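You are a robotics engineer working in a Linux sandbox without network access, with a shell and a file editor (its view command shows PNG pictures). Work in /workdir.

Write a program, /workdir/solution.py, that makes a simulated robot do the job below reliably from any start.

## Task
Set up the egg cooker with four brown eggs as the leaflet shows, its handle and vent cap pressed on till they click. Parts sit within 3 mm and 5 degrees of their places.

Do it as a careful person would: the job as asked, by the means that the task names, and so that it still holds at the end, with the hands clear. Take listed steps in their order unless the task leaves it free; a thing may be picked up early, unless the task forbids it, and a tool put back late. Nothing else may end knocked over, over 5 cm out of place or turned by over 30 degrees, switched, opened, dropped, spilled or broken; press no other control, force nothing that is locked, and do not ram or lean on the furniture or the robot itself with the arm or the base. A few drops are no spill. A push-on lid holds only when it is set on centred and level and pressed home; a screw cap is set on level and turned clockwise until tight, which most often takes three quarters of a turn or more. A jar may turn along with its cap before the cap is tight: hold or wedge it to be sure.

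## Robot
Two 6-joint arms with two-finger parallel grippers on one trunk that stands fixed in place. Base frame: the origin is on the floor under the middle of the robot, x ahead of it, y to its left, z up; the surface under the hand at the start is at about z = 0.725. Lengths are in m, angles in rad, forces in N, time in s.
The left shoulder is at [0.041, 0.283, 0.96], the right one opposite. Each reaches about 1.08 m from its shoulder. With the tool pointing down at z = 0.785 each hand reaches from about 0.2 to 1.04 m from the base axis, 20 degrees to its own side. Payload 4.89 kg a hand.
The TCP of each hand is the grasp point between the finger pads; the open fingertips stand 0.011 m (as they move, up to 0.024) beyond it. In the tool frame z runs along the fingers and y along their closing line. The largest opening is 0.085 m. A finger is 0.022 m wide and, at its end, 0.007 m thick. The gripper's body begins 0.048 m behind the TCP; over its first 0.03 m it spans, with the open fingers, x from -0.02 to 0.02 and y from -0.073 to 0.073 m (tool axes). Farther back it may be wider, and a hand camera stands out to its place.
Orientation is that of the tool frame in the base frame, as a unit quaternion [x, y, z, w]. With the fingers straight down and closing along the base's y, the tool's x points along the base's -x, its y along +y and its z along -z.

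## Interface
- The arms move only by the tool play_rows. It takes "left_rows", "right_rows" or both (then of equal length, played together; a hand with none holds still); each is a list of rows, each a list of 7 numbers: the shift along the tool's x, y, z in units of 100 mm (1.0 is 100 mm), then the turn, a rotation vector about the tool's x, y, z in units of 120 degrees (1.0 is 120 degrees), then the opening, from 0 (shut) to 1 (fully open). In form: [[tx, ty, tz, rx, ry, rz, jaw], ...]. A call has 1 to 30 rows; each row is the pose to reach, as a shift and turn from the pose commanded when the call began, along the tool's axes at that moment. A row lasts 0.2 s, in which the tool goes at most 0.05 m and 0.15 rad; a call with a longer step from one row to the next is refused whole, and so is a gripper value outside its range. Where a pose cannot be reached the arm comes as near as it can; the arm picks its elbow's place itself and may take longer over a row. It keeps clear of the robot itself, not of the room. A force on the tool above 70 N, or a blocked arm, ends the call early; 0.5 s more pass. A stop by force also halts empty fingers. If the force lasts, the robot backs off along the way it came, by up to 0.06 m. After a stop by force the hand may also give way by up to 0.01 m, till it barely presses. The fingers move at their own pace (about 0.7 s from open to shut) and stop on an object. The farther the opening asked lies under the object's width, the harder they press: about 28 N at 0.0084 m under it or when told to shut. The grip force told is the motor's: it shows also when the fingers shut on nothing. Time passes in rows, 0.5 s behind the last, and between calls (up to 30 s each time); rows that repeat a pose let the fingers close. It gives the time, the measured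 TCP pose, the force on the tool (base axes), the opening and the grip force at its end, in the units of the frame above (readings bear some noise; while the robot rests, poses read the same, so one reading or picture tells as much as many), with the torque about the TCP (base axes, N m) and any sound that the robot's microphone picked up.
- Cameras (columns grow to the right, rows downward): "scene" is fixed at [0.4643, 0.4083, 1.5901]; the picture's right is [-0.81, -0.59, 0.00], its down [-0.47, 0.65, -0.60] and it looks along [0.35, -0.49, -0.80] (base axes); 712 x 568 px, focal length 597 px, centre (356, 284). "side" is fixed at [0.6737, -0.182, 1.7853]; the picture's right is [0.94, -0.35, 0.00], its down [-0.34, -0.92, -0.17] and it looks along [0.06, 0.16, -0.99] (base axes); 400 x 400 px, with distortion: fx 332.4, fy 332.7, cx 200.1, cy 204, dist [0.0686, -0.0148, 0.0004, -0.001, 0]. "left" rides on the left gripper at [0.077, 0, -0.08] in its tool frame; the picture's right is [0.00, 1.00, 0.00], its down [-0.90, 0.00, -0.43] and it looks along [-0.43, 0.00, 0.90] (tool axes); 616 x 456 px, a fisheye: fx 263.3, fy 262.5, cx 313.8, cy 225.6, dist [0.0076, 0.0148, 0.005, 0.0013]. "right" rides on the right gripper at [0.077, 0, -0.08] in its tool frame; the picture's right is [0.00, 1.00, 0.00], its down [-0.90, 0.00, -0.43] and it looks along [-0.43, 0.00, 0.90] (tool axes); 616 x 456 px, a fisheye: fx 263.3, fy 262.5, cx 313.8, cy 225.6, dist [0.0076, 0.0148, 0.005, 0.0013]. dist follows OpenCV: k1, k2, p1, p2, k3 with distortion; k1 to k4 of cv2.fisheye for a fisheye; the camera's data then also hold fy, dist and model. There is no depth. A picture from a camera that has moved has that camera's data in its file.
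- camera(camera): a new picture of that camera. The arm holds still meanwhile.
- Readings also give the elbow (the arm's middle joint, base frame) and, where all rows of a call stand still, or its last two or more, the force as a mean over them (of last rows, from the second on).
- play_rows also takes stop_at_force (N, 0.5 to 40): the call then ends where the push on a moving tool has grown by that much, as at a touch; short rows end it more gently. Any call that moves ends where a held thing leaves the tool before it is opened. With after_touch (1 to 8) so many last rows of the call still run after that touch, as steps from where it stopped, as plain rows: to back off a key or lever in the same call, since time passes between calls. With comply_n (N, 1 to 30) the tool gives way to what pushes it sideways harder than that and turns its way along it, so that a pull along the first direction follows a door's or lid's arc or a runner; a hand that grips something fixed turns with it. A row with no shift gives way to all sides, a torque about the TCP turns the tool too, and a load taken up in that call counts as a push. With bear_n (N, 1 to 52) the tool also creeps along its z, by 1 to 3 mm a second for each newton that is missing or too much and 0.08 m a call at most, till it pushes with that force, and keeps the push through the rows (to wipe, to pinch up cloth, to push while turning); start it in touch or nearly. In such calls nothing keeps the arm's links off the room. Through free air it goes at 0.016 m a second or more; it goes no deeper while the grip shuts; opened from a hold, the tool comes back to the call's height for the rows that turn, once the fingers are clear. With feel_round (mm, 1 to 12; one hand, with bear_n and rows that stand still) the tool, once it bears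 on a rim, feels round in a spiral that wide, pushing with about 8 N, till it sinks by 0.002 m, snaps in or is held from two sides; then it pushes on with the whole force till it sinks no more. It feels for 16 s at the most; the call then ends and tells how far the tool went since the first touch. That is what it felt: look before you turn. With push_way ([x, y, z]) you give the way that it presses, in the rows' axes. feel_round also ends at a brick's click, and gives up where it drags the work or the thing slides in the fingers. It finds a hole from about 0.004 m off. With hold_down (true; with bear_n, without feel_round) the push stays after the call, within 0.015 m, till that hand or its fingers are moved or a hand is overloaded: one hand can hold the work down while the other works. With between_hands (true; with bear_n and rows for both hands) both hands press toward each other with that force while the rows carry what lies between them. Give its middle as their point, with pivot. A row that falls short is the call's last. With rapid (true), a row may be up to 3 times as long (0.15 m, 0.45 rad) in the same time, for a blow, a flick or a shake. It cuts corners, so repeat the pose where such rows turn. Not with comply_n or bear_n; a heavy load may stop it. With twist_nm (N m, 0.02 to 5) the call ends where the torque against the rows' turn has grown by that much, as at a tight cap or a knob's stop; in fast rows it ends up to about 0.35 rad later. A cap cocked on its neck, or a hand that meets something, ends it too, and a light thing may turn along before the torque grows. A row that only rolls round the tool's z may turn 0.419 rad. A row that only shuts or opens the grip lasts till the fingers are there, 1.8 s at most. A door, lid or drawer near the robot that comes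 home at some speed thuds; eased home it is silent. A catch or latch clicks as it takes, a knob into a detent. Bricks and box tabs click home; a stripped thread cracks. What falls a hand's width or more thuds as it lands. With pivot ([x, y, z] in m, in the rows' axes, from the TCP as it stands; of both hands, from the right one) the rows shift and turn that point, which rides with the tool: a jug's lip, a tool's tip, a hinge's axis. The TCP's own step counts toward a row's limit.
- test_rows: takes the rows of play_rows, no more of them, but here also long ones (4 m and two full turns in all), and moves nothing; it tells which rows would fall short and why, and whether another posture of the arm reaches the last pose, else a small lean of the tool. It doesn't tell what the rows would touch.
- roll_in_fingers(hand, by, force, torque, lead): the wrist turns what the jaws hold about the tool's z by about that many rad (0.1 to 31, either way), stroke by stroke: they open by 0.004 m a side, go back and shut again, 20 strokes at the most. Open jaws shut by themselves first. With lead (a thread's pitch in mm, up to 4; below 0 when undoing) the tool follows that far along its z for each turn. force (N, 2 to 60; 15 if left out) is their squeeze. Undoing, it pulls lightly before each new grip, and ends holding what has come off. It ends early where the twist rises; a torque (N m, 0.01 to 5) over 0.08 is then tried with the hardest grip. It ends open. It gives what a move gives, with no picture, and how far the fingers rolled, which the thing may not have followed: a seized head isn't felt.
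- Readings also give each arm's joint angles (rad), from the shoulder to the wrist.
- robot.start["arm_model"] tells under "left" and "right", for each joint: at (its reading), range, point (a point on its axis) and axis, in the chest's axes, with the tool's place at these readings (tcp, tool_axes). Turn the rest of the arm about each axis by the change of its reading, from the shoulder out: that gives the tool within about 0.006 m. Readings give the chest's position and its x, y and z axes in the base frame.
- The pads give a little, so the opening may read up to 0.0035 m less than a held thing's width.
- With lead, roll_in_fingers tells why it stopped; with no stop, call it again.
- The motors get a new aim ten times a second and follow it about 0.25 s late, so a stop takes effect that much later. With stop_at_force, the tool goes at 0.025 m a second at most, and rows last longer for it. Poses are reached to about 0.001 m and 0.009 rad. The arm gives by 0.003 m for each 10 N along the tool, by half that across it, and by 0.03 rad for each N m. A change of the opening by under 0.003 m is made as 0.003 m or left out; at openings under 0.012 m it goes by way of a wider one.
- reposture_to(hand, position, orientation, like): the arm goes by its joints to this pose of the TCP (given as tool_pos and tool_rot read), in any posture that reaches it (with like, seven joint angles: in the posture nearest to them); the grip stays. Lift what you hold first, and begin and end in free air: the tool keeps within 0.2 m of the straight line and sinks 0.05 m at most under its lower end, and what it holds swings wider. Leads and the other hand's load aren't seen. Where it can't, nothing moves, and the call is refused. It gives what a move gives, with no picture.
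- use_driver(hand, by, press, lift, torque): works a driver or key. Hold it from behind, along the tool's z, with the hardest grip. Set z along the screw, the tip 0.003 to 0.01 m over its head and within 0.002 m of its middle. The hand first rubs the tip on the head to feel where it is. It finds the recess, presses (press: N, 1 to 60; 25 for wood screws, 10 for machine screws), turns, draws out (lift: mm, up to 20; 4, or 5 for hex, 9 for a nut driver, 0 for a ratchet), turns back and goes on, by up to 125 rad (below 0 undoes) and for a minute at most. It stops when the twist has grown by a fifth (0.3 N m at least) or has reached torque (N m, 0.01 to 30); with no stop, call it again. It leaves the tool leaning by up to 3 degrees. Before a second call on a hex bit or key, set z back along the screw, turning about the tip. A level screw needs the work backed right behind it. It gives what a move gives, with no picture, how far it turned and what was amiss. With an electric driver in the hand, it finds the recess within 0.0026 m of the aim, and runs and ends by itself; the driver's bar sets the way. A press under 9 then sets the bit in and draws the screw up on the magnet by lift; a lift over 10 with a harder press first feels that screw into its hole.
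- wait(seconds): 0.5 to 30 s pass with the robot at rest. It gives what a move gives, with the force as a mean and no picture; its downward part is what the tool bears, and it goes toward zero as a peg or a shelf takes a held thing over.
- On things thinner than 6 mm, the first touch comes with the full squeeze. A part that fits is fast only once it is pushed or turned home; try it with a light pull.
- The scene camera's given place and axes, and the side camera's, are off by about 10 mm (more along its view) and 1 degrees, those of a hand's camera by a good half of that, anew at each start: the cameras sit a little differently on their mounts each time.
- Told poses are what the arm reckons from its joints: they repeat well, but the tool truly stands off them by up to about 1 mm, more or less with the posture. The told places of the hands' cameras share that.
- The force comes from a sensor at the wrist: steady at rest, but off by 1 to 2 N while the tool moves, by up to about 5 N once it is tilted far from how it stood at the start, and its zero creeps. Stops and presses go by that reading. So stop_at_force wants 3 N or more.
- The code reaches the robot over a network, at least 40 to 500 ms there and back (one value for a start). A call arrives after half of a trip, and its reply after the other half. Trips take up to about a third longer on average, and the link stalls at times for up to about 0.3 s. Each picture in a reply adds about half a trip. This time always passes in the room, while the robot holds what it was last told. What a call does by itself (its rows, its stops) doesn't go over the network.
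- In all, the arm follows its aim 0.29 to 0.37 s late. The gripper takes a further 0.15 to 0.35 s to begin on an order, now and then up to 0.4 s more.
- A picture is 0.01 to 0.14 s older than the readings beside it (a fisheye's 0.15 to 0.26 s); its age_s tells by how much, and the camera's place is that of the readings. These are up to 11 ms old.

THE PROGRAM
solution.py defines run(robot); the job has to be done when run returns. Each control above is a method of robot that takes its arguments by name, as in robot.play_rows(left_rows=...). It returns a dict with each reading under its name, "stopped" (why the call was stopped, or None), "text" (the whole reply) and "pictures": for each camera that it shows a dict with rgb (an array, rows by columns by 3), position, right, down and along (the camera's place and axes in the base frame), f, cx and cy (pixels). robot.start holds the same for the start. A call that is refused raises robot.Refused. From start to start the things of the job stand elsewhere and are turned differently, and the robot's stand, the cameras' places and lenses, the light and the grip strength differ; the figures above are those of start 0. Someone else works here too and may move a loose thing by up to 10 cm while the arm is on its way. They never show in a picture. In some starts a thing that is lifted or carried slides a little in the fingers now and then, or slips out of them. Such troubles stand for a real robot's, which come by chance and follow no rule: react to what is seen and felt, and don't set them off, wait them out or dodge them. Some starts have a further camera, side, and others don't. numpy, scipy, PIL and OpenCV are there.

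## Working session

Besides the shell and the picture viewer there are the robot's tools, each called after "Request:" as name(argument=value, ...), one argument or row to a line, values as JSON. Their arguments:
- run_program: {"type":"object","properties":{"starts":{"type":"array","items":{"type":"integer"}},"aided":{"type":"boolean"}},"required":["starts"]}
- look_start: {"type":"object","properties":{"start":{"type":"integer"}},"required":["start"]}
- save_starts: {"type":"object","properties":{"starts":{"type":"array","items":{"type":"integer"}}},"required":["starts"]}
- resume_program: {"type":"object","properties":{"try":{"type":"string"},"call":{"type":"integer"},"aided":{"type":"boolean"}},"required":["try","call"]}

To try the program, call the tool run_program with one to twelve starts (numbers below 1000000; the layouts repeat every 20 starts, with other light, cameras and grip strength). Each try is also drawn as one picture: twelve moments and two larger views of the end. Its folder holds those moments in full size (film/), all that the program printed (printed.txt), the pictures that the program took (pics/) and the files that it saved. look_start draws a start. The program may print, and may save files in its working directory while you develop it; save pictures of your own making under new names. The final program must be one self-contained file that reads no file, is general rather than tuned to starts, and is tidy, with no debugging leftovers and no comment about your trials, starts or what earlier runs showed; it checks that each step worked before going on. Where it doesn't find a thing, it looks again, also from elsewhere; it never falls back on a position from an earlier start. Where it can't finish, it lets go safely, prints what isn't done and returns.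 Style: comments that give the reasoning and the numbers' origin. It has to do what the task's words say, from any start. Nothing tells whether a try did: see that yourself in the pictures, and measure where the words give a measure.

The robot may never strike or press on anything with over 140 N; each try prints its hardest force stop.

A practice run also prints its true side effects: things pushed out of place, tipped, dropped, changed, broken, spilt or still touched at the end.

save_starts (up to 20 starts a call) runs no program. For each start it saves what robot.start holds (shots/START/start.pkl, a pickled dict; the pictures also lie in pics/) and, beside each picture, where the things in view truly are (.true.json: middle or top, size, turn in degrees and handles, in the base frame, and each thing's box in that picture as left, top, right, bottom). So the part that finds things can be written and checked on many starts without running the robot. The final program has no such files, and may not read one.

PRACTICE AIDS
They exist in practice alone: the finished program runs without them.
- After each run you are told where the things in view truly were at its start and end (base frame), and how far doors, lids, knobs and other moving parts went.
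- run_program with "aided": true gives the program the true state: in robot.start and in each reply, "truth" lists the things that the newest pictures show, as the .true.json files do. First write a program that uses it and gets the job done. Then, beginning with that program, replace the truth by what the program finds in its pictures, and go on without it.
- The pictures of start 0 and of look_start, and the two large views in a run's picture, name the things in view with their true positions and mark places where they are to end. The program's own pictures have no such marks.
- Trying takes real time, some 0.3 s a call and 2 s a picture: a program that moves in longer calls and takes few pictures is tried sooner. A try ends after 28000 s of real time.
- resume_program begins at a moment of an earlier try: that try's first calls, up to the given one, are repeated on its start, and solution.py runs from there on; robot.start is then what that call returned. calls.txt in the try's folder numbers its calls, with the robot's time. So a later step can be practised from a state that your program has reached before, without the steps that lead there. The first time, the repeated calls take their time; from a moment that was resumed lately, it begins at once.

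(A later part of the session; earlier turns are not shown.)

```bash
cd /workdir; head -c 29000 src/d_job.py
```

```text
# ---------------------------------------------------------------- the parts

TABLE = 0.725  # from the task's text
BOARD = TABLE + 8 * MM  # the prep boards' top
RACK_SEAT, LID_SEAT = 50 * MM, 56 * MM  # the base's two ledges, over its foot
HANDLE_SEAT, EGG_SEAT = 14 * MM, 5.4 * MM  # the feet of handle and egg, over the rack's foot
CAP_SEAT = 98 * MM  # the cap's foot, over the lid's foot
CUP_RING = 44.5 * MM  # the cups lie on this circle, midway between the rows of dots
EGG_PIVOT = 21 * MM  # an egg rocks in its conical cup about this point of its axis

# Priors for the fits: deviations of three shifts and three turns.
STANDING = np.array([3 * MM, 3 * MM, 0.3 * MM, 1e-4, 1e-4, 1e-4])
ANY_HEIGHT = np.array([3 * MM, 3 * MM, 5 * MM, 1e-4, 1e-4, 1e-4])
LEANING = np.array([3 * MM, 3 * MM, 3 * MM, 6 * DEG, 6 * DEG, 1e-4])
IN_CUP = np.array([0.3 * MM, 0.3 * MM, 0.8 * MM, 8 * DEG, 8 * DEG, 1e-4])
IN_FINGERS = np.array([3 * MM, 0.6 * MM, 3 * MM, 1 * DEG, 5 * DEG, 1e-4])  # in tool axes: the pads fix y and the roll
ANY_YAW = np.array([0, 0, 0, 0, 0, 10 * DEG])
SLIDES = ((0, 0), (0, -1), (0, 1), (1, 0), (-1, 0), (0, -2), (0, 2))  # where to try a lost fit again, in 5 mm (x, z)


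@dataclass(eq=False)
class Part:
    """How a part is recognised and handled."""
    shape: Shape
    rests: float  # z of its foot where it is laid out
    grip: float  # the TCP's height over the foot, with the fingertips 2 to 3 mm clear of what is below
    width: float
    opening: float
    entry: float  # at this height over its seat it is still clear of the rim that takes it
    caught: float  # a touch higher than this over its seat is on that rim
    score: float  # least value of scan; clutter mostly stays below it
    support: float = 0.0  # least support of an outline fit, likewise
    shift_error: float = 0.0  # a fit of the part in the fingers can be off by this much
    lean_error: float = 2 * DEG
    squeeze: float = 0.0  # the opening asked for when gripping
    feels: bool = True  # whether it may feel for its way in

    @property
    def name(self):
        return self.shape.name

    @property
    def middle(self):
        """The height at which the pads hold it."""
        return min(self.grip, self.shape.height) - 0.012


# Feeling round would turn the rack and roll an egg. An egg is squeezed by 4 mm only: about half the gripper's force.
RACK_PART = Part(RACK, BOARD, grip=0.031, width=0.018, opening=0.026, entry=0.018, caught=0.003, score=0.35,
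                 feels=False)
HANDLE_PART = Part(HANDLE, BOARD + 0.002, grip=0.074, width=0.019, opening=0.04, entry=0.015, caught=0.006, score=0.2,
                   support=0.55, shift_error=0.0015)
EGG_PART = Part(EGG, BOARD + 0.0053, grip=0.044, width=0.0415, opening=0.056, entry=0.014, caught=0.003, score=0.4,
                support=0.62, shift_error=0.0016, lean_error=7 * DEG, squeeze=0.037, feels=False)
LID_PART = Part(LID, BOARD, grip=0.116, width=0.0248, opening=0.05, entry=0.013, caught=0.0045, score=0.3,
                support=0.6, shift_error=0.0028)
CAP_PART = Part(CAP, BOARD, grip=0.0335, width=0.032, opening=0.05, entry=0.014, caught=0.004, score=0.4, support=0.4)


def see(part, views, guess, spread, axes=np.eye(3), others=()):
    """A part's pose near guess, or None if the pictures don't show it there."""
    if part is RACK_PART:
        return fit_dots(views[-1], match_dots(views[-1], guess, 0.015, 5), spread + ANY_YAW)
    fit = fit_outline(views, part.shape, guess, spread, part.middle, others, axes)
    if fit.support < part.support or fit.seen < 0.35:
        return None
    if part is CAP_PART:
        return fit_dots(views[-1], match_vents(views[-1], fit.pose), spread + ANY_YAW)
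    return fit.pose


def button_azimuth(view, base):
    """Where round the base's wall its green button is, or None. The wall is unrolled from the picture."""
    towards = view.camera.p - base.p
    azimuths = np.arctan2(towards[1], towards[0]) + np.arange(-60, 60.1, 0.5) * DEG
    wall = np.array([[base.p + 84 * MM * heading(a) + h * UP for a in azimuths] for h in np.arange(10, 31) * MM])
    green = greenness(sample(view.log, view.project(wall)))
    green = np.clip(green - np.median(green) - 0.08, 0, None) * view.sees(wall)
    column = green.sum(0)
    # The button is 16 mm wide: 11 degrees, or 22 columns.
    middle = int(np.argmax(ndimage.uniform_filter1d(column, 22)))
    near = slice(max(middle - 16, 0), middle + 17)
    if np.count_nonzero(green[:, near]) < 80 or not view.sees(wall[10, near]).all():
        return None
    return float(np.average(azimuths[near], weights=np.count_nonzero(green[:, near], 0)))


# ---------------------------------------------------------------- the job

class Job:
    def __init__(self, robot):
        self.left, self.right = Hand(robot, 'left'), Hand(robot, 'right')
        self.seen = {}  # where each part was last seen in this run
        self.base = self.rack = self.lid = None  # the cooker as last seen
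        self.button = None  # (azimuth, where the base stood when it was read)
        self.handle_in, self.filled = False, []
        self.top = BOARD + LID.height  # of the tallest thing in the working area

    # ------------------------------------------------------------ getting about

    def go(self, hand, point, R, opening=None):
        """Takes an empty hand to a pose: up, across at a height clear of everything, and down under guard."""
        level = self.top + 0.036  # fingertips reach 24 mm beyond the TCP
        point = np.array(point, float)
        if apart(point, hand.aim.p) > 0.02:
            hand.rise(level)
            if point[2] < level:
                hand.move([*point[:2], level], R, opening)
        if point[2] >= level:
            hand.move(point, R, opening)
        elif hand.move(point, R, opening, step=0.01, guard=5):
            hand.move(hand.aim.p + 0.03 * UP)
            raise Setback('the hand touched something on its way down')

    def look_from(self, hand, point, yaw=0.0, opening=None):
        self.go(hand, hand.within_reach(point), pointing_down(yaw), opening)
        return hand.look()

    def park(self, hand):
        """Back over the table's near edge, on the hand's own side, where the other arm has room."""
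        point = hand.shoulder * [1, 0.8, 0] + [0.5, 0, TABLE + 0.25]
        if apart(point, hand.aim.p) > 0.02 or hand.aim.p[2] < point[2] - 0.02:
            self.go(hand, point, pointing_down())

    def take_turn(self, hand):
        self.park(self.right if hand is self.left else self.left)
        return hand

    def lookouts(self, hand, last):
        """Pictures to search in: from over the last sighting, then from all over the hand's half of the table."""
        if last is not None:
            yield self.look_from(hand, [*last.p[:2], TABLE + 0.2], 0, hand.FULL_OPENING)
        side = np.sign(hand.shoulder[1])
        for x, y, yaw in ((0.8, 0.22, 0), (0.8, 0.03, 0), (0.7, 0.35, -1.2), (0.68, 0.1, 1.2), (0.85, 0.38, 0)):
            yield self.look_from(hand, [x, side * y, TABLE + 0.23], side * yaw, hand.FULL_OPENING)

    @staticmethod
    def candidates(view, shape, height, least, count=4):
        """Likely places of a part that stands upright at that height, in the patch of table under the camera."""
        under = view.camera.p + 0.06 * view.tool.R[:, 0] * -1
        return [pose for pose, score in scan(view, shape, Pose([*under[:2], height]), (0.19, 0.22), count)
                if score > least]

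    # ------------------------------------------------------------ finding things

    def calibrate(self, hand, rack):
        """Finds how the hand's camera really sits (it is off by up to 15 mm), using the rack's dots."""
        views = [self.look_from(hand, rack.p + height * UP, yaw, hand.FULL_OPENING)
                 for yaw, height in ((0.9, 0.115), (-0.9, 0.1), (0, 0.085))]
        result = calibrate(views, hand.told_mount, rack)
        if result is None:
            raise Setback("the camera's views of the rack don't agree")
        hand.mount, hand.calibrated = result[0], True
        return result[1]

    def find_rack(self, hand):
        for view in self.lookouts(hand, self.seen.get('rack')):
            for guess in self.candidates(view, RACK, BOARD, RACK_PART.score, 2):
                close = self.look_from(hand, guess.p + 0.115 * UP)
                match = match_dots(close, guess, 0.1, 9)
                if match is None:
                    continue
                self.seen['rack'] = match[0]
                rack = fit_dots(close, match, LEANING * 2 + ANY_YAW) if hand.calibrated else self.calibrate(hand, match[0])
                if rack is not None:
                    self.seen['rack'] = rack
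                    return rack
        raise Unfinished("the rack can't be found")

    def inspect(self, hand, part, guess):
        """A close look from two sides at a part thought to stand near guess. Its pose, or None."""
        over = guess.p + (part.grip + 0.05) * UP
        first = self.look_from(hand, over, 0.8 * np.sign(hand.shoulder[1]), part.opening + 0.02)
        second = self.look_from(hand, over, 0, part.opening + 0.02)
        for rough, score in scan(second, part.shape, guess, (0.015, 0.015), 2):
            pose = see(part, [second], rough, ANY_HEIGHT)
            pose = pose and see(part, [first, second], pose, LEANING)
            if pose and pose.tilt < part.lean_error:
                pose = see(part, [first, second], Pose(pose.at(part.middle) - part.middle * UP), ANY_HEIGHT)
            if pose:
                return pose
        return None

    def find(self, hand, part, wanted=lambda pose: True):
        """A loose part's pose. A part that is moved between two looks is searched for once more."""
        for _ in range(2):
            for view in self.lookouts(hand, self.seen.get(part.name)):
                for guess in filter(wanted, self.candidates(view, part.shape, part.rests, part.score, 8)[:6]):
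                    pose = self.inspect(hand, part, guess)
                    if pose and wanted(pose):
                        self.seen[part.name] = pose
                        return pose
        raise Unfinished(f"the {part.name} can't be found standing anywhere")

    def clutter(self, near=None):
        """What stands in the cooker and can hide an egg; with near, also the cup that an egg there would stand in."""
        things = [(EGG, Pose(self.cup(k)[0])) for k in self.filled]
        if self.handle_in:
            things.append((HANDLE, Pose(self.rack.at(HANDLE_SEAT))))
            things += [(CUP, Pose(self.cup(k)[0])) for k in range(4) if near and apart(near.p, self.cup(k)[0]) < 0.015]
        return things

    def see_base(self, view, shape=BASE_RIM, others=(), search=False):
        """Updates the base's place from a picture. False if it isn't in view where expected (or, searching, at all)."""
        # Before its calibration a camera is off by up to 15 mm, in height too.
        spread, windows = (STANDING, (5, 3, 2, 1.2, 1)) if view.calibrated else (ANY_HEIGHT * 3, (14, 9, 5, 3, 2, 1))
        for guess in self.candidates(view, shape, TABLE, 0.2, 3) if search else [self.base]:
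            fit = fit_outline([view], shape, guess, spread, others=others, windows=windows)
            if fit.support > 0.6 and fit.seen > 0.35:
                self.base = Pose([*fit.pose.p[:2], TABLE])
                return True
        return False

    def find_base(self, hand, shape):
        if self.base and self.see_base(self.look_from(hand, self.base.p + 0.16 * UP, 0, hand.FULL_OPENING), shape):
            return
        for view in self.lookouts(hand, self.base):
            for guess in self.candidates(view, shape, TABLE, 0.3, 2):
                if self.see_base(self.look_from(hand, guess.p + 0.16 * UP), shape, search=True):
                    return
        raise Unfinished("the cooker's base can't be found")

    def read_button(self, hand):
        """The direction of the base's front, which the leaflet shows in line with a row of the rack's dots."""
        if self.button and apart(self.button[1].p, self.base.p) < 2.5 * MM:
            return self.button[0]
        for yaw in (0, 55 * DEG, -55 * DEG):
            # The button stands out from the wall, so it reads true only from straight in front.
            for _ in range(3):
                view = self.look_from(hand, self.base.p - 0.12 * heading(yaw) + 0.15 * UP, yaw, hand.FULL_OPENING)
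                azimuth = button_azimuth(view, self.base) if self.see_base(view) else None
                if azimuth is None:
                    break
                if abs(wrap(azimuth + np.pi - yaw)) < 4 * DEG:
                    self.button = azimuth, self.base
                    return azimuth
                yaw = wrap(azimuth + np.pi)
        raise Setback("the base's button isn't to be seen")

    def see_rack(self, view, reach=0.015):
        """Updates the pose of the rack in the base from a picture. False if too few of its dots show."""
        guess = self.rack or self.base.shifted(RACK_SEAT * UP)
        level = Pose([*guess.p[:2], TABLE + RACK_SEAT], turn(UP * guess.yaw))
        match = match_dots(view, level, reach, 5 if reach < 0.02 else 8)
        # With few dots in sight, height and tilt can't be told from the place, so they are taken as known.
        many = match is not None and len(match[1]) >= 10
        rack = fit_dots(view, match, (LEANING if many else STANDING) + ANY_YAW)
        if rack is None:
            return False
        if apart(rack.p, self.base.p) > 4 * MM:
            self.base = Pose([*rack.p[:2], TABLE])
        self.rack = rack
        return True

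    def find_cooker(self, hand):
        """Looks down on the base with the rack in it. False if the rack isn't there."""
        for attempt in range(2):
            view = self.look_from(hand, [*self.base.p[:2], TABLE + 0.17], 0, hand.FULL_OPENING)
            if self.see_rack(view) and self.see_base(view):
                return True
            if attempt == 0:
                self.find_base(hand, BASE_RIM)
        return False

    # ------------------------------------------------------------ picking up and setting down

    def pick(self, hand, part, pose, yaw, lift):
        """Takes a part, last seen at pose, and lifts its foot to z = lift."""
        axis = pose.axis if pose.tilt > 1.2 * DEG else UP
        for lean in np.arange(0, 25, 8) * DEG:  # leaning the fingers outward gains reach
            R = swing(UP, axis) @ pointing_down(yaw, lean)
            if hand.can_reach(Pose([*pose.p[:2], lift + part.grip], R)):
                break
        else:
            raise Unfinished(f'the {part.name} is out of reach')

        def grasp_point(p):
            return p.at(part.grip - 0.012) - 0.012 * R[:, 2]

        # The part may be moved at any time, so it is checked just above it and again with the fingers round it.
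        self.go(hand, grasp_point(pose) - 0.036 * R[:, 2], R, part.opening)
        for height in (0.036, 0):
            again = see(part, [hand.look()], pose, STANDING, others=self.clutter(pose))
            if again is None or apart(again.p, pose.p) > 5 * MM:
                raise Setback(f'the {part.name} is no longer where it was seen')
            pose = self.seen[part.name] = again
            off_centre = apart(grasp_point(pose), hand.tool.p) > 1.5 * MM
            if (height or off_centre) and hand.move(grasp_point(pose), step=0.005, guard=4):
                raise Setback(f'a finger touched something beside the {part.name}')
        self.grip(hand, part, pose)
        hand.move(hand.aim.p + 0.02 * axis, step=0.005)  # straight out of its holder first
        self.lift(hand, lift)

    @staticmethod
    def grip(hand, part, pose):
        hand.set_fingers(part.squeeze)
        if abs(hand.gap - part.width) > 2.8 * MM:
            raise Setback(f'the fingers shut at {hand.gap / MM:.0f} mm, which is not the width of the {part.name}')
        held = hand.tool.inverse() @ pose
        held = held.shifted([0, -held.at(part.middle)[1], 0])  # the fingers centre what they shut on
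        hand.load = Load(part, held, hand.gap, hand.tool @ held)

    @staticmethod
    def lift(hand, height):
        hand.rise(height + hand.tool.p[2] - hand.carried.p[2], step=0.012)

    def check_hold(self, hand):
        """Takes a picture, and updates from it the pose of the held part, which may have slid. Gives the picture.

        A change within the error of the fit is ignored: the place where the part was gripped is known better.
        """
        view, part, others = hand.look(), hand.load.part, self.clutter()
        guess = view.tool @ hand.load.held
        if part is RACK_PART:
            pose = see(part, [view], guess, LEANING)
        else:
            starts = (guess.shifted(view.tool.R @ [x, 0, z] * 5 * MM) for x, z in SLIDES)
            pose = next(filter(None, (see(part, [view], at, IN_FINGERS, view.tool.R, others) for at in starts)), None)
            if pose and np.arccos(min(pose.axis @ guess.axis, 1)) < part.lean_error:
                slid = guess.shifted(pose.at(part.middle) - guess.at(part.middle))
                pose = see(part, [view], slid, IN_FINGERS * [1, 1, 1, 0.01, 0.01, 1], view.tool.R, others) or slid
                if np.linalg.norm(pose.p - guess.p) < part.shift_error:
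                    pose = None
        if pose:
            hand.load.held = view.tool.inverse() @ pose
        return view

    def set_down(self, hand, target, refresh):
        """Carries the held part to its place and lowers it till it touches there.

        target() gives the place of its foot and the tool's yaw; refresh(view) updates what that rests on and is
        False if the picture doesn't show it.
        """
        part, carry = hand.load.part, hand.carried.p[2]

        def over(height):
            place, yaw = target()
            R = pointing_down(yaw)
            R = swing(R @ hand.load.held.axis, UP) @ R
            return np.r_[place[:2], height] - R @ hand.load.held.p, R

        for _ in range(4):
            for _ in range(4):
                aimed = over(carry)
                hand.move(*aimed, step=0.03)
                if not refresh(self.check_hold(hand)):
                    self.search_while_holding(hand)
                elif apart(over(carry)[0], aimed[0]) < 0.01:
                    break
            else:
                raise Setback(f"the {part.name}'s place isn't to be seen")
            before = target()[0]
            if apart(over(carry)[0], hand.aim.p) > 2 * MM:
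                hand.move(*over(carry))
            seat = before[2]
            if not hand.move(*over(seat + part.entry), step=0.01, guard=4):
                # An egg hides most dots from this close; there the look from above has to do.
                if (refresh(self.check_hold(hand)) or part is EGG_PART) and apart(target()[0], before) < 3 * MM:
                    hand.move(*over(seat + part.entry - 3 * MM))
                    if hand.move(*over(seat - 5 * MM), step=0.002, guard=3.5) and self.settle(hand, seat):
                        return
            self.lift(hand, carry)
        raise Setback(f"the {part.name} doesn't go into its place")

    def settle(self, hand, seat):
        """After the touch: True if the held part is down on its seat, if need be after feeling round for the way in."""
        part = hand.load.part
        self.check_hold(hand)
        if part.feels and seat + part.caught < hand.carried.p[2]:
            hand.press(8, feel_round=5)
            self.check_hold(hand)
        return hand.carried.p[2] < seat + part.caught

    def search_while_holding(self, hand):
        """Looks for a base that was moved, from places where the load doesn't hide it."""
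        side, shape = np.sign(hand.shoulder[1]), hand.load.part.shape
        for shift in ([0, 0, 0], [0.02, 0.14 * side, 0], [-0.1, 0.05 * side, 0]):
            if any(shift):
                hand.move(hand.within_reach(np.r_[(self.base.p + shift)[:2], hand.aim.p[2]]), step=0.03)
            view, old = hand.look(), self.base
            if self.see_base(view, others=[(shape, hand.carried)] * (shape is not LID), search=True):
                self.rack = self.rack and self.rack.shifted(self.base.p - old.p)
                return

    @staticmethod
    def press_home(hand):
        """Presses straight down, harder each time, till the click is heard. Push fits take 6 to 30 N."""
        if not any(hand.press(force) for force in (14, 22, 30, 36)):
            raise Setback(f"the {hand.load.part.name} didn't click")

    @staticmethod
    def release(hand, clearance):
        hand.let_go(min(hand.load.part.opening, hand.load.part.width + 0.012))
        hand.move(hand.aim.p - clearance * hand.aim.R[:, 2], step=0.015)

    def free_hand(self, hand):
        """After a setback: sets down what the hand still holds where it was taken from, opens, and lifts clear."""
        if hand.load:
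            home = hand.load.home @ hand.load.held.inverse()
            try:
                self.lift(hand, self.top + 0.006)
                hand.move([*home.p[:2], hand.aim.p[2]], home.R, step=0.03)
                hand.move(home.p - 0.005 * UP, step=0.005, guard=4)
            except Setback:
                pass
        hand.let_go(min(max(hand.opening, hand.gap + 0.01), hand.FULL_OPENING))
        hand.rise(self.top + 0.036, step=0.015)

    # ------------------------------------------------------------ the leaflet's steps

    def draw_base_in(self):
        """Slides the base towards the robot, no farther than it takes for the left hand to reach the farthest cup."""
        reach = 0.905 - CUP_RING - 5 * MM  # fingers down, an arm reaches 0.905 m at the height eggs are carried
        shoulder = self.left.shoulder
        for _ in range(4):
            self.find_base(self.take_turn(self.left), BASE)
            if apart(self.base.p, shoulder) < reach + 8 * MM:
                return
            x, y = self.base.p[:2]
            goal = shoulder[0] + np.sqrt(max(reach ** 2 - (y - shoulder[1]) ** 2, 0.3))
            # Shut fingers go inside, 8 mm over the heating plate, and meet the near wall 62 mm from the middle.
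            inside = np.array([x - 0.035, y, TABLE + 0.072])
            hand = self.left if apart(inside, shoulder) < 0.905 else self.take_turn(self.right)
            self.go(hand, inside + 0.053 * UP, pointing_down(), 0)
            if not self.see_base(hand.look()) or apart(self.base.p, (x, y)) > 0.015:
                continue
            self.go(hand, inside, pointing_down())
            hand.move([goal - 0.062, y, inside[2]], step=0.005, guard=15)
            hand.move(hand.aim.p + [0.015, 0, 0.005])
            self.base = Pose([hand.aim.p[0] + 0.047, y, TABLE])
        raise Setback("the base doesn't come within reach")

    def rack_errors(self, hand):
        """How far the rack in the base is off: sideways, in height, in tilt and in turn."""
        front = self.read_button(hand)
        return (apart(self.rack.p, self.base.p), abs(self.rack.p[2] - TABLE - RACK_SEAT), self.rack.tilt,
                abs(wrap(self.rack.yaw - front, np.pi / 2)))

    def put_rack(self, attempt):
        hand = self.take_turn(self.left)
        # About half of what the task allows at first, so that the eggs have room too; later, what it allows.
        limits = (1.8 * MM, 1.5 * MM, 1.5 * DEG, 2.2 * DEG) if attempt < 3 else (2.7 * MM, 2 * MM, 2 * DEG, 4.5 * DEG)
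        if self.rack and self.find_cooker(hand):
            if np.all(np.array(self.rack_errors(hand)) < limits):
                return
            rack, lift = self.rack, TABLE + RACK_SEAT + RACK_PART.entry + 0.004
        else:
            self.rack = None
            rack, lift = self.find_rack(hand), TABLE + 0.082  # 11 mm over the eggs in their tray
            if self.button is None:
                self.draw_base_in()
        front = self.read_button(hand)

        def target():
            if apart(self.base.p, hand.shoulder) > 0.9:
                raise Setback('the base has been moved out of reach')
            return self.base.at(RACK_SEAT), wrap(front - (Pose(UP, pointing_down()) @ hand.load.held).yaw, np.pi / 2)

        def refresh(view):
            self.rack = hand.carried
            return self.see_base(view, others=[(RACK, hand.carried)])

        # The fingers close along a row of dots: only there is room for them between the cups.
        self.pick(hand, RACK_PART, rack, wrap(rack.yaw, np.pi / 2), lift)
        self.set_down(hand, target, refresh)
        self.rack = hand.carried
        self.release(hand, 0.04)
        if not self.find_cooker(hand):
            raise Setback("the rack isn't in the base")
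        if np.any(np.array(self.rack_errors(hand)) > limits):
            raise Setback('the rack is off its place')

    def centre_rack(self, hand):
        """Slides the rack to the middle of its play in the base, by the handle that the hand holds in it."""
        for _ in range(3):
            view = hand.look()
            if not (self.see_rack(view) and self.see_base(view)) or not 0.9 * MM < apart(self.rack.p, self.base.p):
                return
            hand.move(hand.aim.p + (self.base.p - self.rack.p) * [1, 1, 0])

    def put_handle(self, attempt):
        hand = self.take_turn(self.right)
        if not hand.calibrated:
            if attempt:
                self.find_base(hand, BASE_RIM)
            view = self.look_from(hand, self.base.p + 0.17 * UP, 0, hand.FULL_OPENING)
            match = match_dots(view, Pose(self.base.at(RACK_SEAT), self.rack.R), 0.12, 9)
            if match is None:
                raise Setback("the rack isn't to be seen")
            self.rack = self.calibrate(hand, match[0])
            self.base = Pose([*self.rack.p[:2], TABLE])
        self.pick(hand, HANDLE_PART, self.find(hand, HANDLE_PART), 0, self.top + 0.006)
        self.set_down(hand, lambda: (self.rack.at(HANDLE_SEAT), 0), lambda view: self.see_rack(view, 0.03))
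        self.centre_rack(hand)
        self.press_home(hand)
        self.handle_in, self.top = True, TABLE + RACK_SEAT + HANDLE_SEAT + HANDLE.height
        self.release(hand, 0.04)

    def cup(self, k):
        """Foot of the egg in cup k, and the tool's yaw there: the fingers close round the rack, clear of the handle."""
        azimuth = wrap(self.rack.yaw, np.pi / 2) + (-45, 45, -135, 135)[k] * DEG
        return self.rack.p + CUP_RING * heading(azimuth) + EGG_SEAT * UP, wrap(azimuth, np.pi)

    def see_egg(self, hand, k):
        """The pose of the egg in cup k, from two slanting views that show its lean; None if there is no egg."""
        views = []
        for yaw in (-80 * DEG, 0, 80 * DEG)[::1 if hand.yaw < 0 else -1]:
            point = [*(self.cup(k)[0] - 0.035 * heading(yaw))[:2], self.top + 0.036]
            views.append(self.look_from(hand, point, yaw, hand.FULL_OPENING))
            self.see_rack(views[-1])
        upright = Pose(self.cup(k)[0])
        fit = fit_outline(views, EGG, upright, IN_CUP, EGG_PIVOT, self.clutter(upright), windows=(8, 5, 3, 2, 1.2, 1))
        return fit.pose if fit.support > 0.6 else None

    def put_egg(self, attempt, k):
        hand = self.take_turn(self.left)
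        if (k == 0 or attempt) and not self.find_cooker(hand):
            raise Setback("the rack isn't to be seen")
        egg = self.see_egg(hand, k) if attempt else None
        if egg is None:
            egg = self.find(hand, EGG_PART, lambda pose: apart(pose.p, self.base.p) > BASE.radius)
            self.pick(hand, EGG_PART, egg, 0, self.top + 0.006)
        elif egg.tilt > 4 * DEG:
            self.pick(hand, EGG_PART, egg, self.cup(k)[1], self.cup(k)[0][2] + 0.03)
        if hand.load:
            self.set_down(hand, lambda: self.cup(k), self.see_rack)
            self.release(hand, 0.05)
            egg = self.see_egg(hand, k)
            if egg is None or egg.tilt > 4 * DEG:
                raise Setback("the egg doesn't stand upright in its cup")
        self.filled.append(k)

    def true_up_rack(self, attempt):
        """Setting the eggs down may have nudged the rack to the edge of its play."""
        hand = self.take_turn(self.right)
        if not self.find_cooker(hand):
            raise Setback("the rack isn't to be seen")
        if apart(self.rack.p, self.base.p) > 1.9 * MM:
            handle = Pose(self.rack.at(HANDLE_SEAT))
            self.go(hand, handle.at(HANDLE_PART.grip + 0.005), pointing_down(self.cup(0)[1] + 45 * DEG), 0.03)
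            self.grip(hand, HANDLE_PART, handle)
            self.centre_rack(hand)
            self.release(hand, 0.04)

    def lid_is_down(self, hand):
        """Touches the lid's neck with shut fingers: a lid caught on the rim stands 4 mm or more too high."""
        level = TABLE + LID_SEAT + LID.height + finger_reach(0)
        self.go(hand, [*self.lid.p[:2], level + 0.012], pointing_down(), 0)
        touched = hand.move([*self.lid.p[:2
```

```bash
cd /workdir; tail -c +29001 src/d_job.py
```

```text
], level - 0.005], step=0.002, guard=3.5)
        error = hand.tool.p[2] - level
        hand.rise(level + 0.015)
        if not touched:
            raise Setback("the lid isn't on the base")
        return error < 2 * MM

    def put_lid(self, attempt):
        hand = self.take_turn(self.right)
        if self.lid is None:
            self.pick(hand, LID_PART, self.find(hand, LID_PART), 0, self.top + 0.008)
            self.set_down(hand, lambda: (self.base.at(LID_SEAT), 0), self.see_base)
        else:
            self.go(hand, self.lid.at(LID_PART.grip + 0.003), pointing_down(), LID_PART.opening)
            self.grip(hand, LID_PART, self.lid)
            hand.press(8, feel_round=7)
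        self.lid, self.top = hand.carried, TABLE + LID_SEAT + LID.height
        self.release(hand, 0.03)
        if not self.lid_is_down(hand):
            raise Setback('the lid is caught on the rim')

    def put_cap(self, attempt):
        hand = self.take_turn(self.right)
        # The lid has about 1 mm of play in the base; the fingers' last place on its neck tells which way it lies.
        offset = (self.lid.p - self.base.p) * [1, 1, 0]
        neck = unit(offset) * min(np.linalg.norm(offset) / 2, MM) + (LID_SEAT + CAP_SEAT) * UP
        cap = self.find(hand, CAP_PART, lambda pose: apart(pose.p, self.base.p) > BASE.radius)
        self.pick(hand, CAP_PART, cap, 0, self.top + 0.012)
        self.set_down(hand, lambda: (self.base.p + neck, 0), lambda view: self.see_base(view, others=[(CAP, hand.carried)]))
        self.press_home(hand)
        self.top = TABLE + LID_SEAT + CAP_SEAT + CAP.height
        self.release(hand, 0.04)
        view = hand.look()
        self.see_base(view)
        cap = see(CAP_PART, [view], Pose(self.base.p + neck), LEANING)
        if cap is None or np.linalg.norm(cap.p - self.base.at(LID_SEAT + CAP_SEAT)) > 3 * MM:
            raise Unfinished("the cap clicked, but doesn't look to be in its place")

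    def run(self):
        steps = [('rack into the base', self.left, self.put_rack), ('handle into the rack', self.right, self.put_handle)]
        steps += [(f'egg {k + 1} into its cup', self.left, lambda attempt, k=k: self.put_egg(attempt, k)) for k in range(4)]
        steps += [('rack centred', self.right, self.true_up_rack)]
        steps += [('lid onto the base', self.right, self.put_lid), ('vent cap onto the lid', self.right, self.put_cap)]
        try:
            while steps:
                name, hand, step = steps[0]
                for attempt in range(6):
                    try:
                        step(attempt)
                        break
                    except Setback as setback:
                        print(f'{name}: {setback}')
                        self.free_hand(hand)
                else:
                    raise Unfinished('too many setbacks')
                steps.pop(0)
            print('The egg cooker is set up.')
        except Unfinished as reason:
            print(f'Stopped: {reason}. Not done: ' + ', '.join(step[0] for step in steps))
            self.free_hand(steps[0][1])
        for hand in (self.left, self.right):
            self.park(hand)


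def run(robot):
    Job(robot).run()
```

Request:
run_program(
  starts=[0,1,4,6,10,16,18,19],
  aided=true,
)

```text
start 0: the program ran to its end; ended at 504 s after 316 calls; force stops 0; side effects: none; picture: runs/012_start0/film.png
truly, at the start (base frame, m): egg cooker base middle [0.789, -0.052, 0.757], turned -69.0 degrees; egg rack middle [0.861, 0.201, 0.745], turned -86.0 degrees; brown egg middle [0.666, 0.235, 0.767], turned -86.0 degrees; brown egg middle [0.74, 0.24, 0.767], turned -86.0 degrees; brown egg middle [0.671, 0.16, 0.767], turned -86.0 degrees; brown egg middle [0.746, 0.165, 0.767], turned -86.0 degrees; dome lid middle [0.874, -0.33, 0.786], turned -98.0 degrees; rack handle middle [0.729, -0.251, 0.769], turned -98.0 degrees; steam vent cap middle [0.714, -0.36, 0.745], turned -98.0 degrees; grey prep board middle [0.815, -0.323, 0.735], turned -98.0 degrees; white prep board middle [0.786, 0.206, 0.741], turned -86.0 degrees; yellow beaker middle [0.885, -0.55, 0.769], turned -90.0 degrees; green beaker middle [0.98, -0.505, 0.769], turned -90.0 degrees
truly, at the end (base frame, m): egg cooker base middle [0.773, -0.053, 0.757], turned -75.0 degrees; egg rack middle [0.772, -0.053, 0.787], turned -70.0 degrees; brown egg middle [0.791, -0.013, 0.809], turned -22.0 degrees; brown egg middle [0.813, -0.072, 0.809], turned -112.0 degrees; brown egg middle [0.753, -0.093, 0.809], turned -22.0 degrees; brown egg middle [0.732, -0.034, 0.809], turned -113.0 degrees; dome lid middle [0.774, -0.052, 0.834], turned -90.0 degrees; rack handle middle [0.772, -0.053, 0.823], turned -100.0 degrees; steam vent cap middle [0.774, -0.052, 0.891], turned -98.0 degrees; white prep board middle [0.786, 0.206, 0.741], turned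 -86.0 degrees; grey prep board middle [0.815, -0.323, 0.735], turned -98.0 degrees; yellow beaker middle [0.885, -0.55, 0.769], turned -90.0 degrees
The egg cooker is set up.

start 1: the program ran to its end; ended at 655 s after 370 calls; force stops 0; side effects: none; picture: runs/012_start1/film.png
truly, at the start (base frame, m): egg cooker base middle [0.818, -0.038, 0.757], turned -86.0 degrees; egg rack middle [0.881, 0.205, 0.745], turned -97.0 degrees; brown egg middle [0.695, 0.275, 0.767], turned -97.0 degrees; brown egg middle [0.77, 0.266, 0.767], turned -97.0 degrees; brown egg middle [0.687, 0.2, 0.767], turned -97.0 degrees; brown egg middle [0.761, 0.191, 0.767], turned -97.0 degrees; dome lid middle [0.826, -0.293, 0.786], turned -96.0 degrees; rack handle middle [0.678, -0.217, 0.769], turned -96.0 degrees; steam vent cap middle [0.667, -0.326, 0.745], turned -96.0 degrees; grey prep board middle [0.766, -0.286, 0.735], turned -96.0 degrees; white prep board middle [0.808, 0.224, 0.741], turned -97.0 degrees
truly, at the end (base frame, m): egg cooker base middle [0.758, -0.092, 0.757], turned -93.0 degrees; egg rack middle [0.758, -0.093, 0.787], turned -93.0 degrees; brown egg middle [0.744, -0.301, 0.759], turned 172.0 degrees; brown egg middle [0.755, -0.264, 0.778], turned 97.0 degrees; brown egg middle [0.821, -0.099, 0.8], turned -140.0 degrees; brown egg middle [0.71, -0.273, 0.766], turned 11.0 degrees; dome lid middle [0.719, -0.309, 0.794], turned 66.0 degrees; rack handle middle [0.758, -0.093, 0.823], turned -105.0 degrees; steam vent cap middle [0.693, -0.336, 0.751], turned 67.0 degrees; grey prep board middle [0.766, -0.288, 0.735], turned -96.0 degrees; white prep board middle [0.808, 0.224, 0.741], turned -97.0 degrees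; yellow beaker middle [0.885, -0.55, 0.769], turned -90.0 degrees
rack into the base: the rack slipped out of the fingers
lid onto the base: the lid slipped out of the fingers
lid onto the base: the lid slipped out of the fingers
vent cap onto the lid: the cap didn't click
Stopped: the cap can't be found standing anywhere. Not done: vent cap onto the lid

start 4: the program ran to its end; ended at 610 s after 376 calls; force stops 0; side effects: none; picture: runs/012_start4/film.png
truly, at the start (base frame, m): egg cooker base middle [0.808, -0.084, 0.757], turned -98.0 degrees; egg rack middle [0.876, 0.2, 0.745], turned -99.0 degrees; brown egg middle [0.693, 0.277, 0.767], turned -99.0 degrees; brown egg middle [0.767, 0.265, 0.767], turned -99.0 degrees; brown egg middle [0.681, 0.203, 0.767], turned -99.0 degrees; brown egg middle [0.756, 0.191, 0.767], turned -99.0 degrees; dome lid middle [0.808, -0.36, 0.786], turned -96.0 degrees; rack handle middle [0.66, -0.284, 0.769], turned -96.0 degrees; steam vent cap middle [0.649, -0.394, 0.745], turned -96.0 degrees; grey prep board middle [0.749, -0.354, 0.735], turned -96.0 degrees; white prep board middle [0.803, 0.222, 0.741], turned -99.0 degrees; yellow beaker middle [0.885, -0.55, 0.769], turned -90.0 degrees
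truly, at the end (base frame, m): egg cooker base middle [0.755, -0.086, 0.757], turned -102.0 degrees; egg rack middle [0.755, -0.085, 0.787], turned -99.0 degrees; brown egg middle [0.791, -0.059, 0.809], turned -62.0 degrees; brown egg middle [0.781, -0.121, 0.809], turned -153.0 degrees; brown egg middle [0.719, -0.111, 0.809], turned -63.0 degrees; brown egg middle [0.729, -0.049, 0.809], turned -155.0 degrees; dome lid middle [0.754, -0.087, 0.834], turned -98.0 degrees; rack handle middle [0.755, -0.085, 0.823], turned -101.0 degrees; steam vent cap middle [0.754, -0.087, 0.891], turned -96.0 degrees; grey prep board middle [0.749, -0.354, 0.735], turned -96.0 degrees; white prep board middle [0.803, 0.221, 0.741], turned -99.0 degrees; yellow beaker middle [0.885, -0.55, 0.769], turned -90.0 degrees
egg 1 into its cup: the egg doesn't stand upright in its cup
egg 2 into its cup: the egg slipped out of the fingers
egg 2 into its cup: the egg slipped out of the fingers
egg 4 into its cup: the egg doesn't stand upright in its cup
The egg cooker is set up.

start 6: the program ran to its end; ended at 873 s after 519 calls; force stops 0; side effects: none; picture: runs/012_start6/film.png
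truly, at the start (base frame, m): egg cooker base middle [0.784, -0.067, 0.757], turned -84.0 degrees; egg rack middle [0.874, 0.178, 0.745], turned -104.0 degrees; brown egg middle [0.699, 0.272, 0.767], turned -104.0 degrees; brown egg middle [0.772, 0.253, 0.767], turned -104.0 degrees; brown egg middle [0.68, 0.2, 0.767], turned -104.0 degrees; brown egg middle [0.753, 0.181, 0.767], turned -104.0 degrees; dome lid middle [0.82, -0.33, 0.786], turned -75.0 degrees; rack handle middle [0.655, -0.311, 0.769], turned -75.0 degrees; steam vent cap middle [0.683, -0.418, 0.745], turned -75.0 degrees; grey prep board middle [0.762, -0.345, 0.735], turned -75.0 degrees; white prep board middle [0.803, 0.207, 0.741], turned -104.0 degrees; yellow beaker middle [0.885, -0.55, 0.769], turned -90.0 degrees
truly, at the end (base frame, m): egg cooker base middle [0.737, -0.15, 0.757], turned -88.0 degrees; egg rack middle [0.665, -0.226, 0.791], turned 9.0 degrees; brown egg middle [0.73, -0.5, 0.751], turned 178.0 degrees; brown egg middle [1.027, -0.219, 0.746], turned 2.0 degrees; brown egg middle [0.661, -0.246, 0.75], turned 105.0 degrees; brown egg middle [0.787, -0.297, 0.753], turned 12.0 degrees; dome lid middle [0.707, -0.485, 0.783], turned 74.0 degrees; rack handle middle [0.684, -0.23, 0.758], turned 2.0 degrees; steam vent cap middle [0.799, -0.376, 0.745], turned -121.0 degrees; grey prep board middle [0.762, -0.347, 0.735], turned -75.0 degrees; white prep board middle [0.803, 0.207, 0.741], turned -104.0 degrees; yellow beaker middle [0.885, -0.55, 0.769], turned -90.0 degrees
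lid onto the base: the lid slipped out of the fingers
lid onto the base: the lid slipped out of the fingers
vent cap onto the lid: the cap slipped out of the fingers
vent cap onto the lid: the cap didn't click
vent cap onto the lid: a finger touched something beside the cap
vent cap onto the lid: the cap doesn't go into its place
vent cap onto the lid: the cap doesn't go into its place
Stopped: the cap can't be found standing anywhere. Not done: vent cap onto the lid

start 10: the program ran to its end; ended at 548 s after 285 calls; force stops 0; side effects: none; picture: runs/012_start10/film.png
truly, at the start (base frame, m): egg cooker base middle [0.776, -0.037, 0.757], turned -68.0 degrees; egg rack middle [0.876, 0.234, 0.745], turned -83.0 degrees; brown egg middle [0.679, 0.256, 0.767], turned -83.0 degrees; brown egg middle [0.754, 0.266, 0.767], turned -83.0 degrees; brown egg middle [0.689, 0.182, 0.767], turned -83.0 degrees; brown egg middle [0.763, 0.191, 0.767], turned -83.0 degrees; dome lid middle [0.829, -0.281, 0.786], turned -85.0 degrees; rack handle middle [0.67, -0.235, 0.769], turned -85.0 degrees; steam vent cap middle [0.68, -0.345, 0.745], turned -85.0 degrees; white prep board middle [0.801, 0.234, 0.741], turned -83.0 degrees; grey prep board middle [0.77, -0.286, 0.735], turned -85.0 degrees; yellow beaker middle [0.885, -0.55, 0.769], turned -90.0 degrees
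truly, at the end (base frame, m): egg cooker base middle [0.777, -0.038, 0.757], turned -70.0 degrees; egg rack middle [0.775, -0.038, 0.787], turned -69.0 degrees; brown egg middle [0.794, 0.003, 0.809], turned -17.0 degrees; brown egg middle [0.816, -0.056, 0.809], turned -106.0 degrees; brown egg middle [0.735, -0.02, 0.809], turned -106.0 degrees; brown egg middle [0.757, -0.078, 0.809], turned -17.0 degrees; dome lid middle [0.778, -0.037, 0.834], turned -78.0 degrees; rack handle middle [0.775, -0.038, 0.823], turned -83.0 degrees; steam vent cap middle [0.778, -0.037, 0.891], turned -86.0 degrees; grey prep board middle [0.77, -0.286, 0.735], turned -85.0 degrees; white prep board middle [0.801, 0.234, 0.741], turned -83.0 degrees; yellow beaker middle [0.885, -0.55, 0.769], turned -90.0 degrees
The egg cooker is set up.

start 16: the program ran to its end; ended at 796 s after 419 calls; force stops 0; side effects: none; picture: runs/012_start16/film.png
truly, at the start (base frame, m): egg cooker base middle [0.799, -0.017, 0.757], turned -93.0 degrees; egg rack middle [0.85, 0.206, 0.745], turned -99.0 degrees; brown egg middle [0.667, 0.283, 0.767], turned -99.0 degrees; brown egg middle [0.742, 0.271, 0.767], turned -99.0 degrees; brown egg middle [0.656, 0.208, 0.767], turned -99.0 degrees; brown egg middle [0.73, 0.197, 0.767], turned -99.0 degrees; dome lid middle [0.868, -0.279, 0.786], turned -82.0 degrees; rack handle middle [0.706, -0.24, 0.769], turned -82.0 degrees; steam vent cap middle [0.721, -0.349, 0.745], turned -82.0 degrees; white prep board middle [0.778, 0.227, 0.741], turned -99.0 degrees
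truly, at the end (base frame, m): egg cooker base middle [0.771, -0.097, 0.757], turned -88.0 degrees; egg rack middle [0.774, -0.095, 0.816], turned 65.0 degrees; brown egg middle [0.892, -0.227, 0.754], turned -36.0 degrees; brown egg middle [0.887, -0.145, 0.746], turned 126.0 degrees; brown egg middle [0.728, -0.274, 0.755], turned 12.0 degrees; brown egg middle [0.839, -0.263, 0.753], turned 138.0 degrees; dome lid middle [0.753, -0.208, 0.826], turned -38.0 degrees; rack handle middle [0.742, -0.114, 0.773], turned -122.0 degrees; steam vent cap middle [0.684, -0.486, 0.737], turned 130.0 degrees; white prep board middle [0.778, 0.227, 0.741], turned -99.0 degrees; grey prep board middle [0.808, -0.288, 0.735], turned -82.0 degrees; yellow beaker middle [0.885, -0.55, 0.769], turned -90.0 degrees
lid onto the base: the lid doesn't go into its place
vent cap onto the lid: the cap didn't click
Stopped: the cap can't be found standing anywhere. Not done: vent cap onto the lid

start 18: the program ran to its end; ended at 664 s after 389 calls; force stops 0; side effects: none; picture: runs/012_start18/film.png
truly, at the start (base frame, m): egg cooker base middle [0.839, -0.091, 0.757], turned -82.0 degrees; egg rack middle [0.854, 0.205, 0.745], turned -80.0 degrees; brown egg middle [0.656, 0.22, 0.767], turned -80.0 degrees; brown egg middle [0.73, 0.233, 0.767], turned -80.0 degrees; brown egg middle [0.669, 0.146, 0.767], turned -80.0 degrees; brown egg middle [0.743, 0.159, 0.767], turned -80.0 degrees; dome lid middle [0.826, -0.35, 0.786], turned -82.0 degrees; rack handle middle [0.664, -0.312, 0.769], turned -82.0 degrees; steam vent cap middle [0.679, -0.421, 0.745], turned -82.0 degrees; grey prep board middle [0.766, -0.358, 0.735], turned -82.0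 degrees; white prep board middle [0.778, 0.203, 0.741], turned -80.0 degrees; yellow beaker middle [0.885, -0.55, 0.769], turned -90.0 degrees; green beaker middle [0.98, -0.505, 0.769], turned -90.0 degrees
truly, at the end (base frame, m): egg cooker base middle [0.726, -0.169, 0.757], turned -59.0 degrees; egg rack middle [0.725, -0.17, 0.787], turned -77.0 degrees; brown egg middle [0.925, 0.029, 0.745], turned -29.0 degrees; brown egg middle [0.805, -0.034, 0.745], turned -71.0 degrees; brown egg middle [0.699, -0.207, 0.81], turned -55.0 degrees; brown egg middle [0.661, -0.179, 0.801], turned 174.0 degrees; dome lid middle [0.937, -0.389, 0.778], turned -113.0 degrees; rack handle middle [0.725, -0.17, 0.824], turned -86.0 degrees; steam vent cap middle [0.673, -0.419, 0.745], turned -58.0 degrees; grey prep board middle [0.766, -0.36, 0.735], turned -82.0 degrees; white prep board middle [0.778, 0.203, 0.741], turned -80.0 degrees; yellow beaker middle [0.885, -0.55, 0.769], turned -90.0 degrees
vent cap onto the lid: the cap didn't click
Stopped: the cap can't be found standing anywhere. Not done: vent cap onto the lid

start 19: the program ran to its end; ended at 636 s after 362 calls; force stops 0; side effects: none; picture: runs/012_start19/film.png
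truly, at the start (base frame, m): egg cooker base middle [0.819, -0.056, 0.757], turned -77.0 degrees; egg rack middle [0.864, 0.231, 0.745], turned -84.0 degrees; brown egg middle [0.668, 0.259, 0.767], turned -84.0 degrees; brown egg middle [0.743, 0.267, 0.767], turned -84.0 degrees; brown egg middle [0.676, 0.185, 0.767], turned -84.0 degrees; brown egg middle [0.75, 0.192, 0.767], turned -84.0 degrees; dome lid middle [0.83, -0.314, 0.786], turned -87.0 degrees; rack handle middle [0.672, -0.262, 0.769], turned -87.0 degrees; steam vent cap middle [0.678, -0.372, 0.745], turned -87.0 degrees; white prep board middle [0.789, 0.234, 0.741], turned -84.0 degrees; grey prep board middle [0.77, -0.317, 0.735], turned -87.0 degrees
truly, at the end (base frame, m): egg cooker base middle [0.779, -0.129, 0.757], turned -99.0 degrees; egg rack middle [0.779, -0.128, 0.787], turned -100.0 degrees; brown egg middle [0.941, -0.548, 0.746], turned 122.0 degrees; brown egg middle [0.921, -0.504, 0.745], turned 1.0 degrees; brown egg middle [0.939, -0.288, 0.746], turned 77.0 degrees; brown egg middle [0.805, -0.165, 0.809], turned -142.0 degrees; dome lid middle [0.667, -0.397, 0.794], turned 7.0 degrees; rack handle middle [0.779, -0.128, 0.824], turned -112.0 degrees; steam vent cap middle [0.685, -0.364, 0.75], turned 3.0 degrees; grey prep board middle [0.77, -0.318, 0.735], turned -87.0 degrees; white prep board middle [0.789, 0.234, 0.741], turned -84.0 degrees; yellow beaker middle [0.881, -0.556, 0.769], turned -88.0 degrees
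rack into the base: the base doesn't come within reach
vent cap onto the lid: the cap didn't click
vent cap onto the lid: the hand touched something on its way down
vent cap onto the lid: the hand touched something on its way down
vent cap onto the lid: the hand touched something on its way down
vent cap onto the lid: the hand touched something on its way down
vent cap onto the lid: the hand touched something on its way down
Stopped: too many setbacks. Not done: vent cap onto the lid
```

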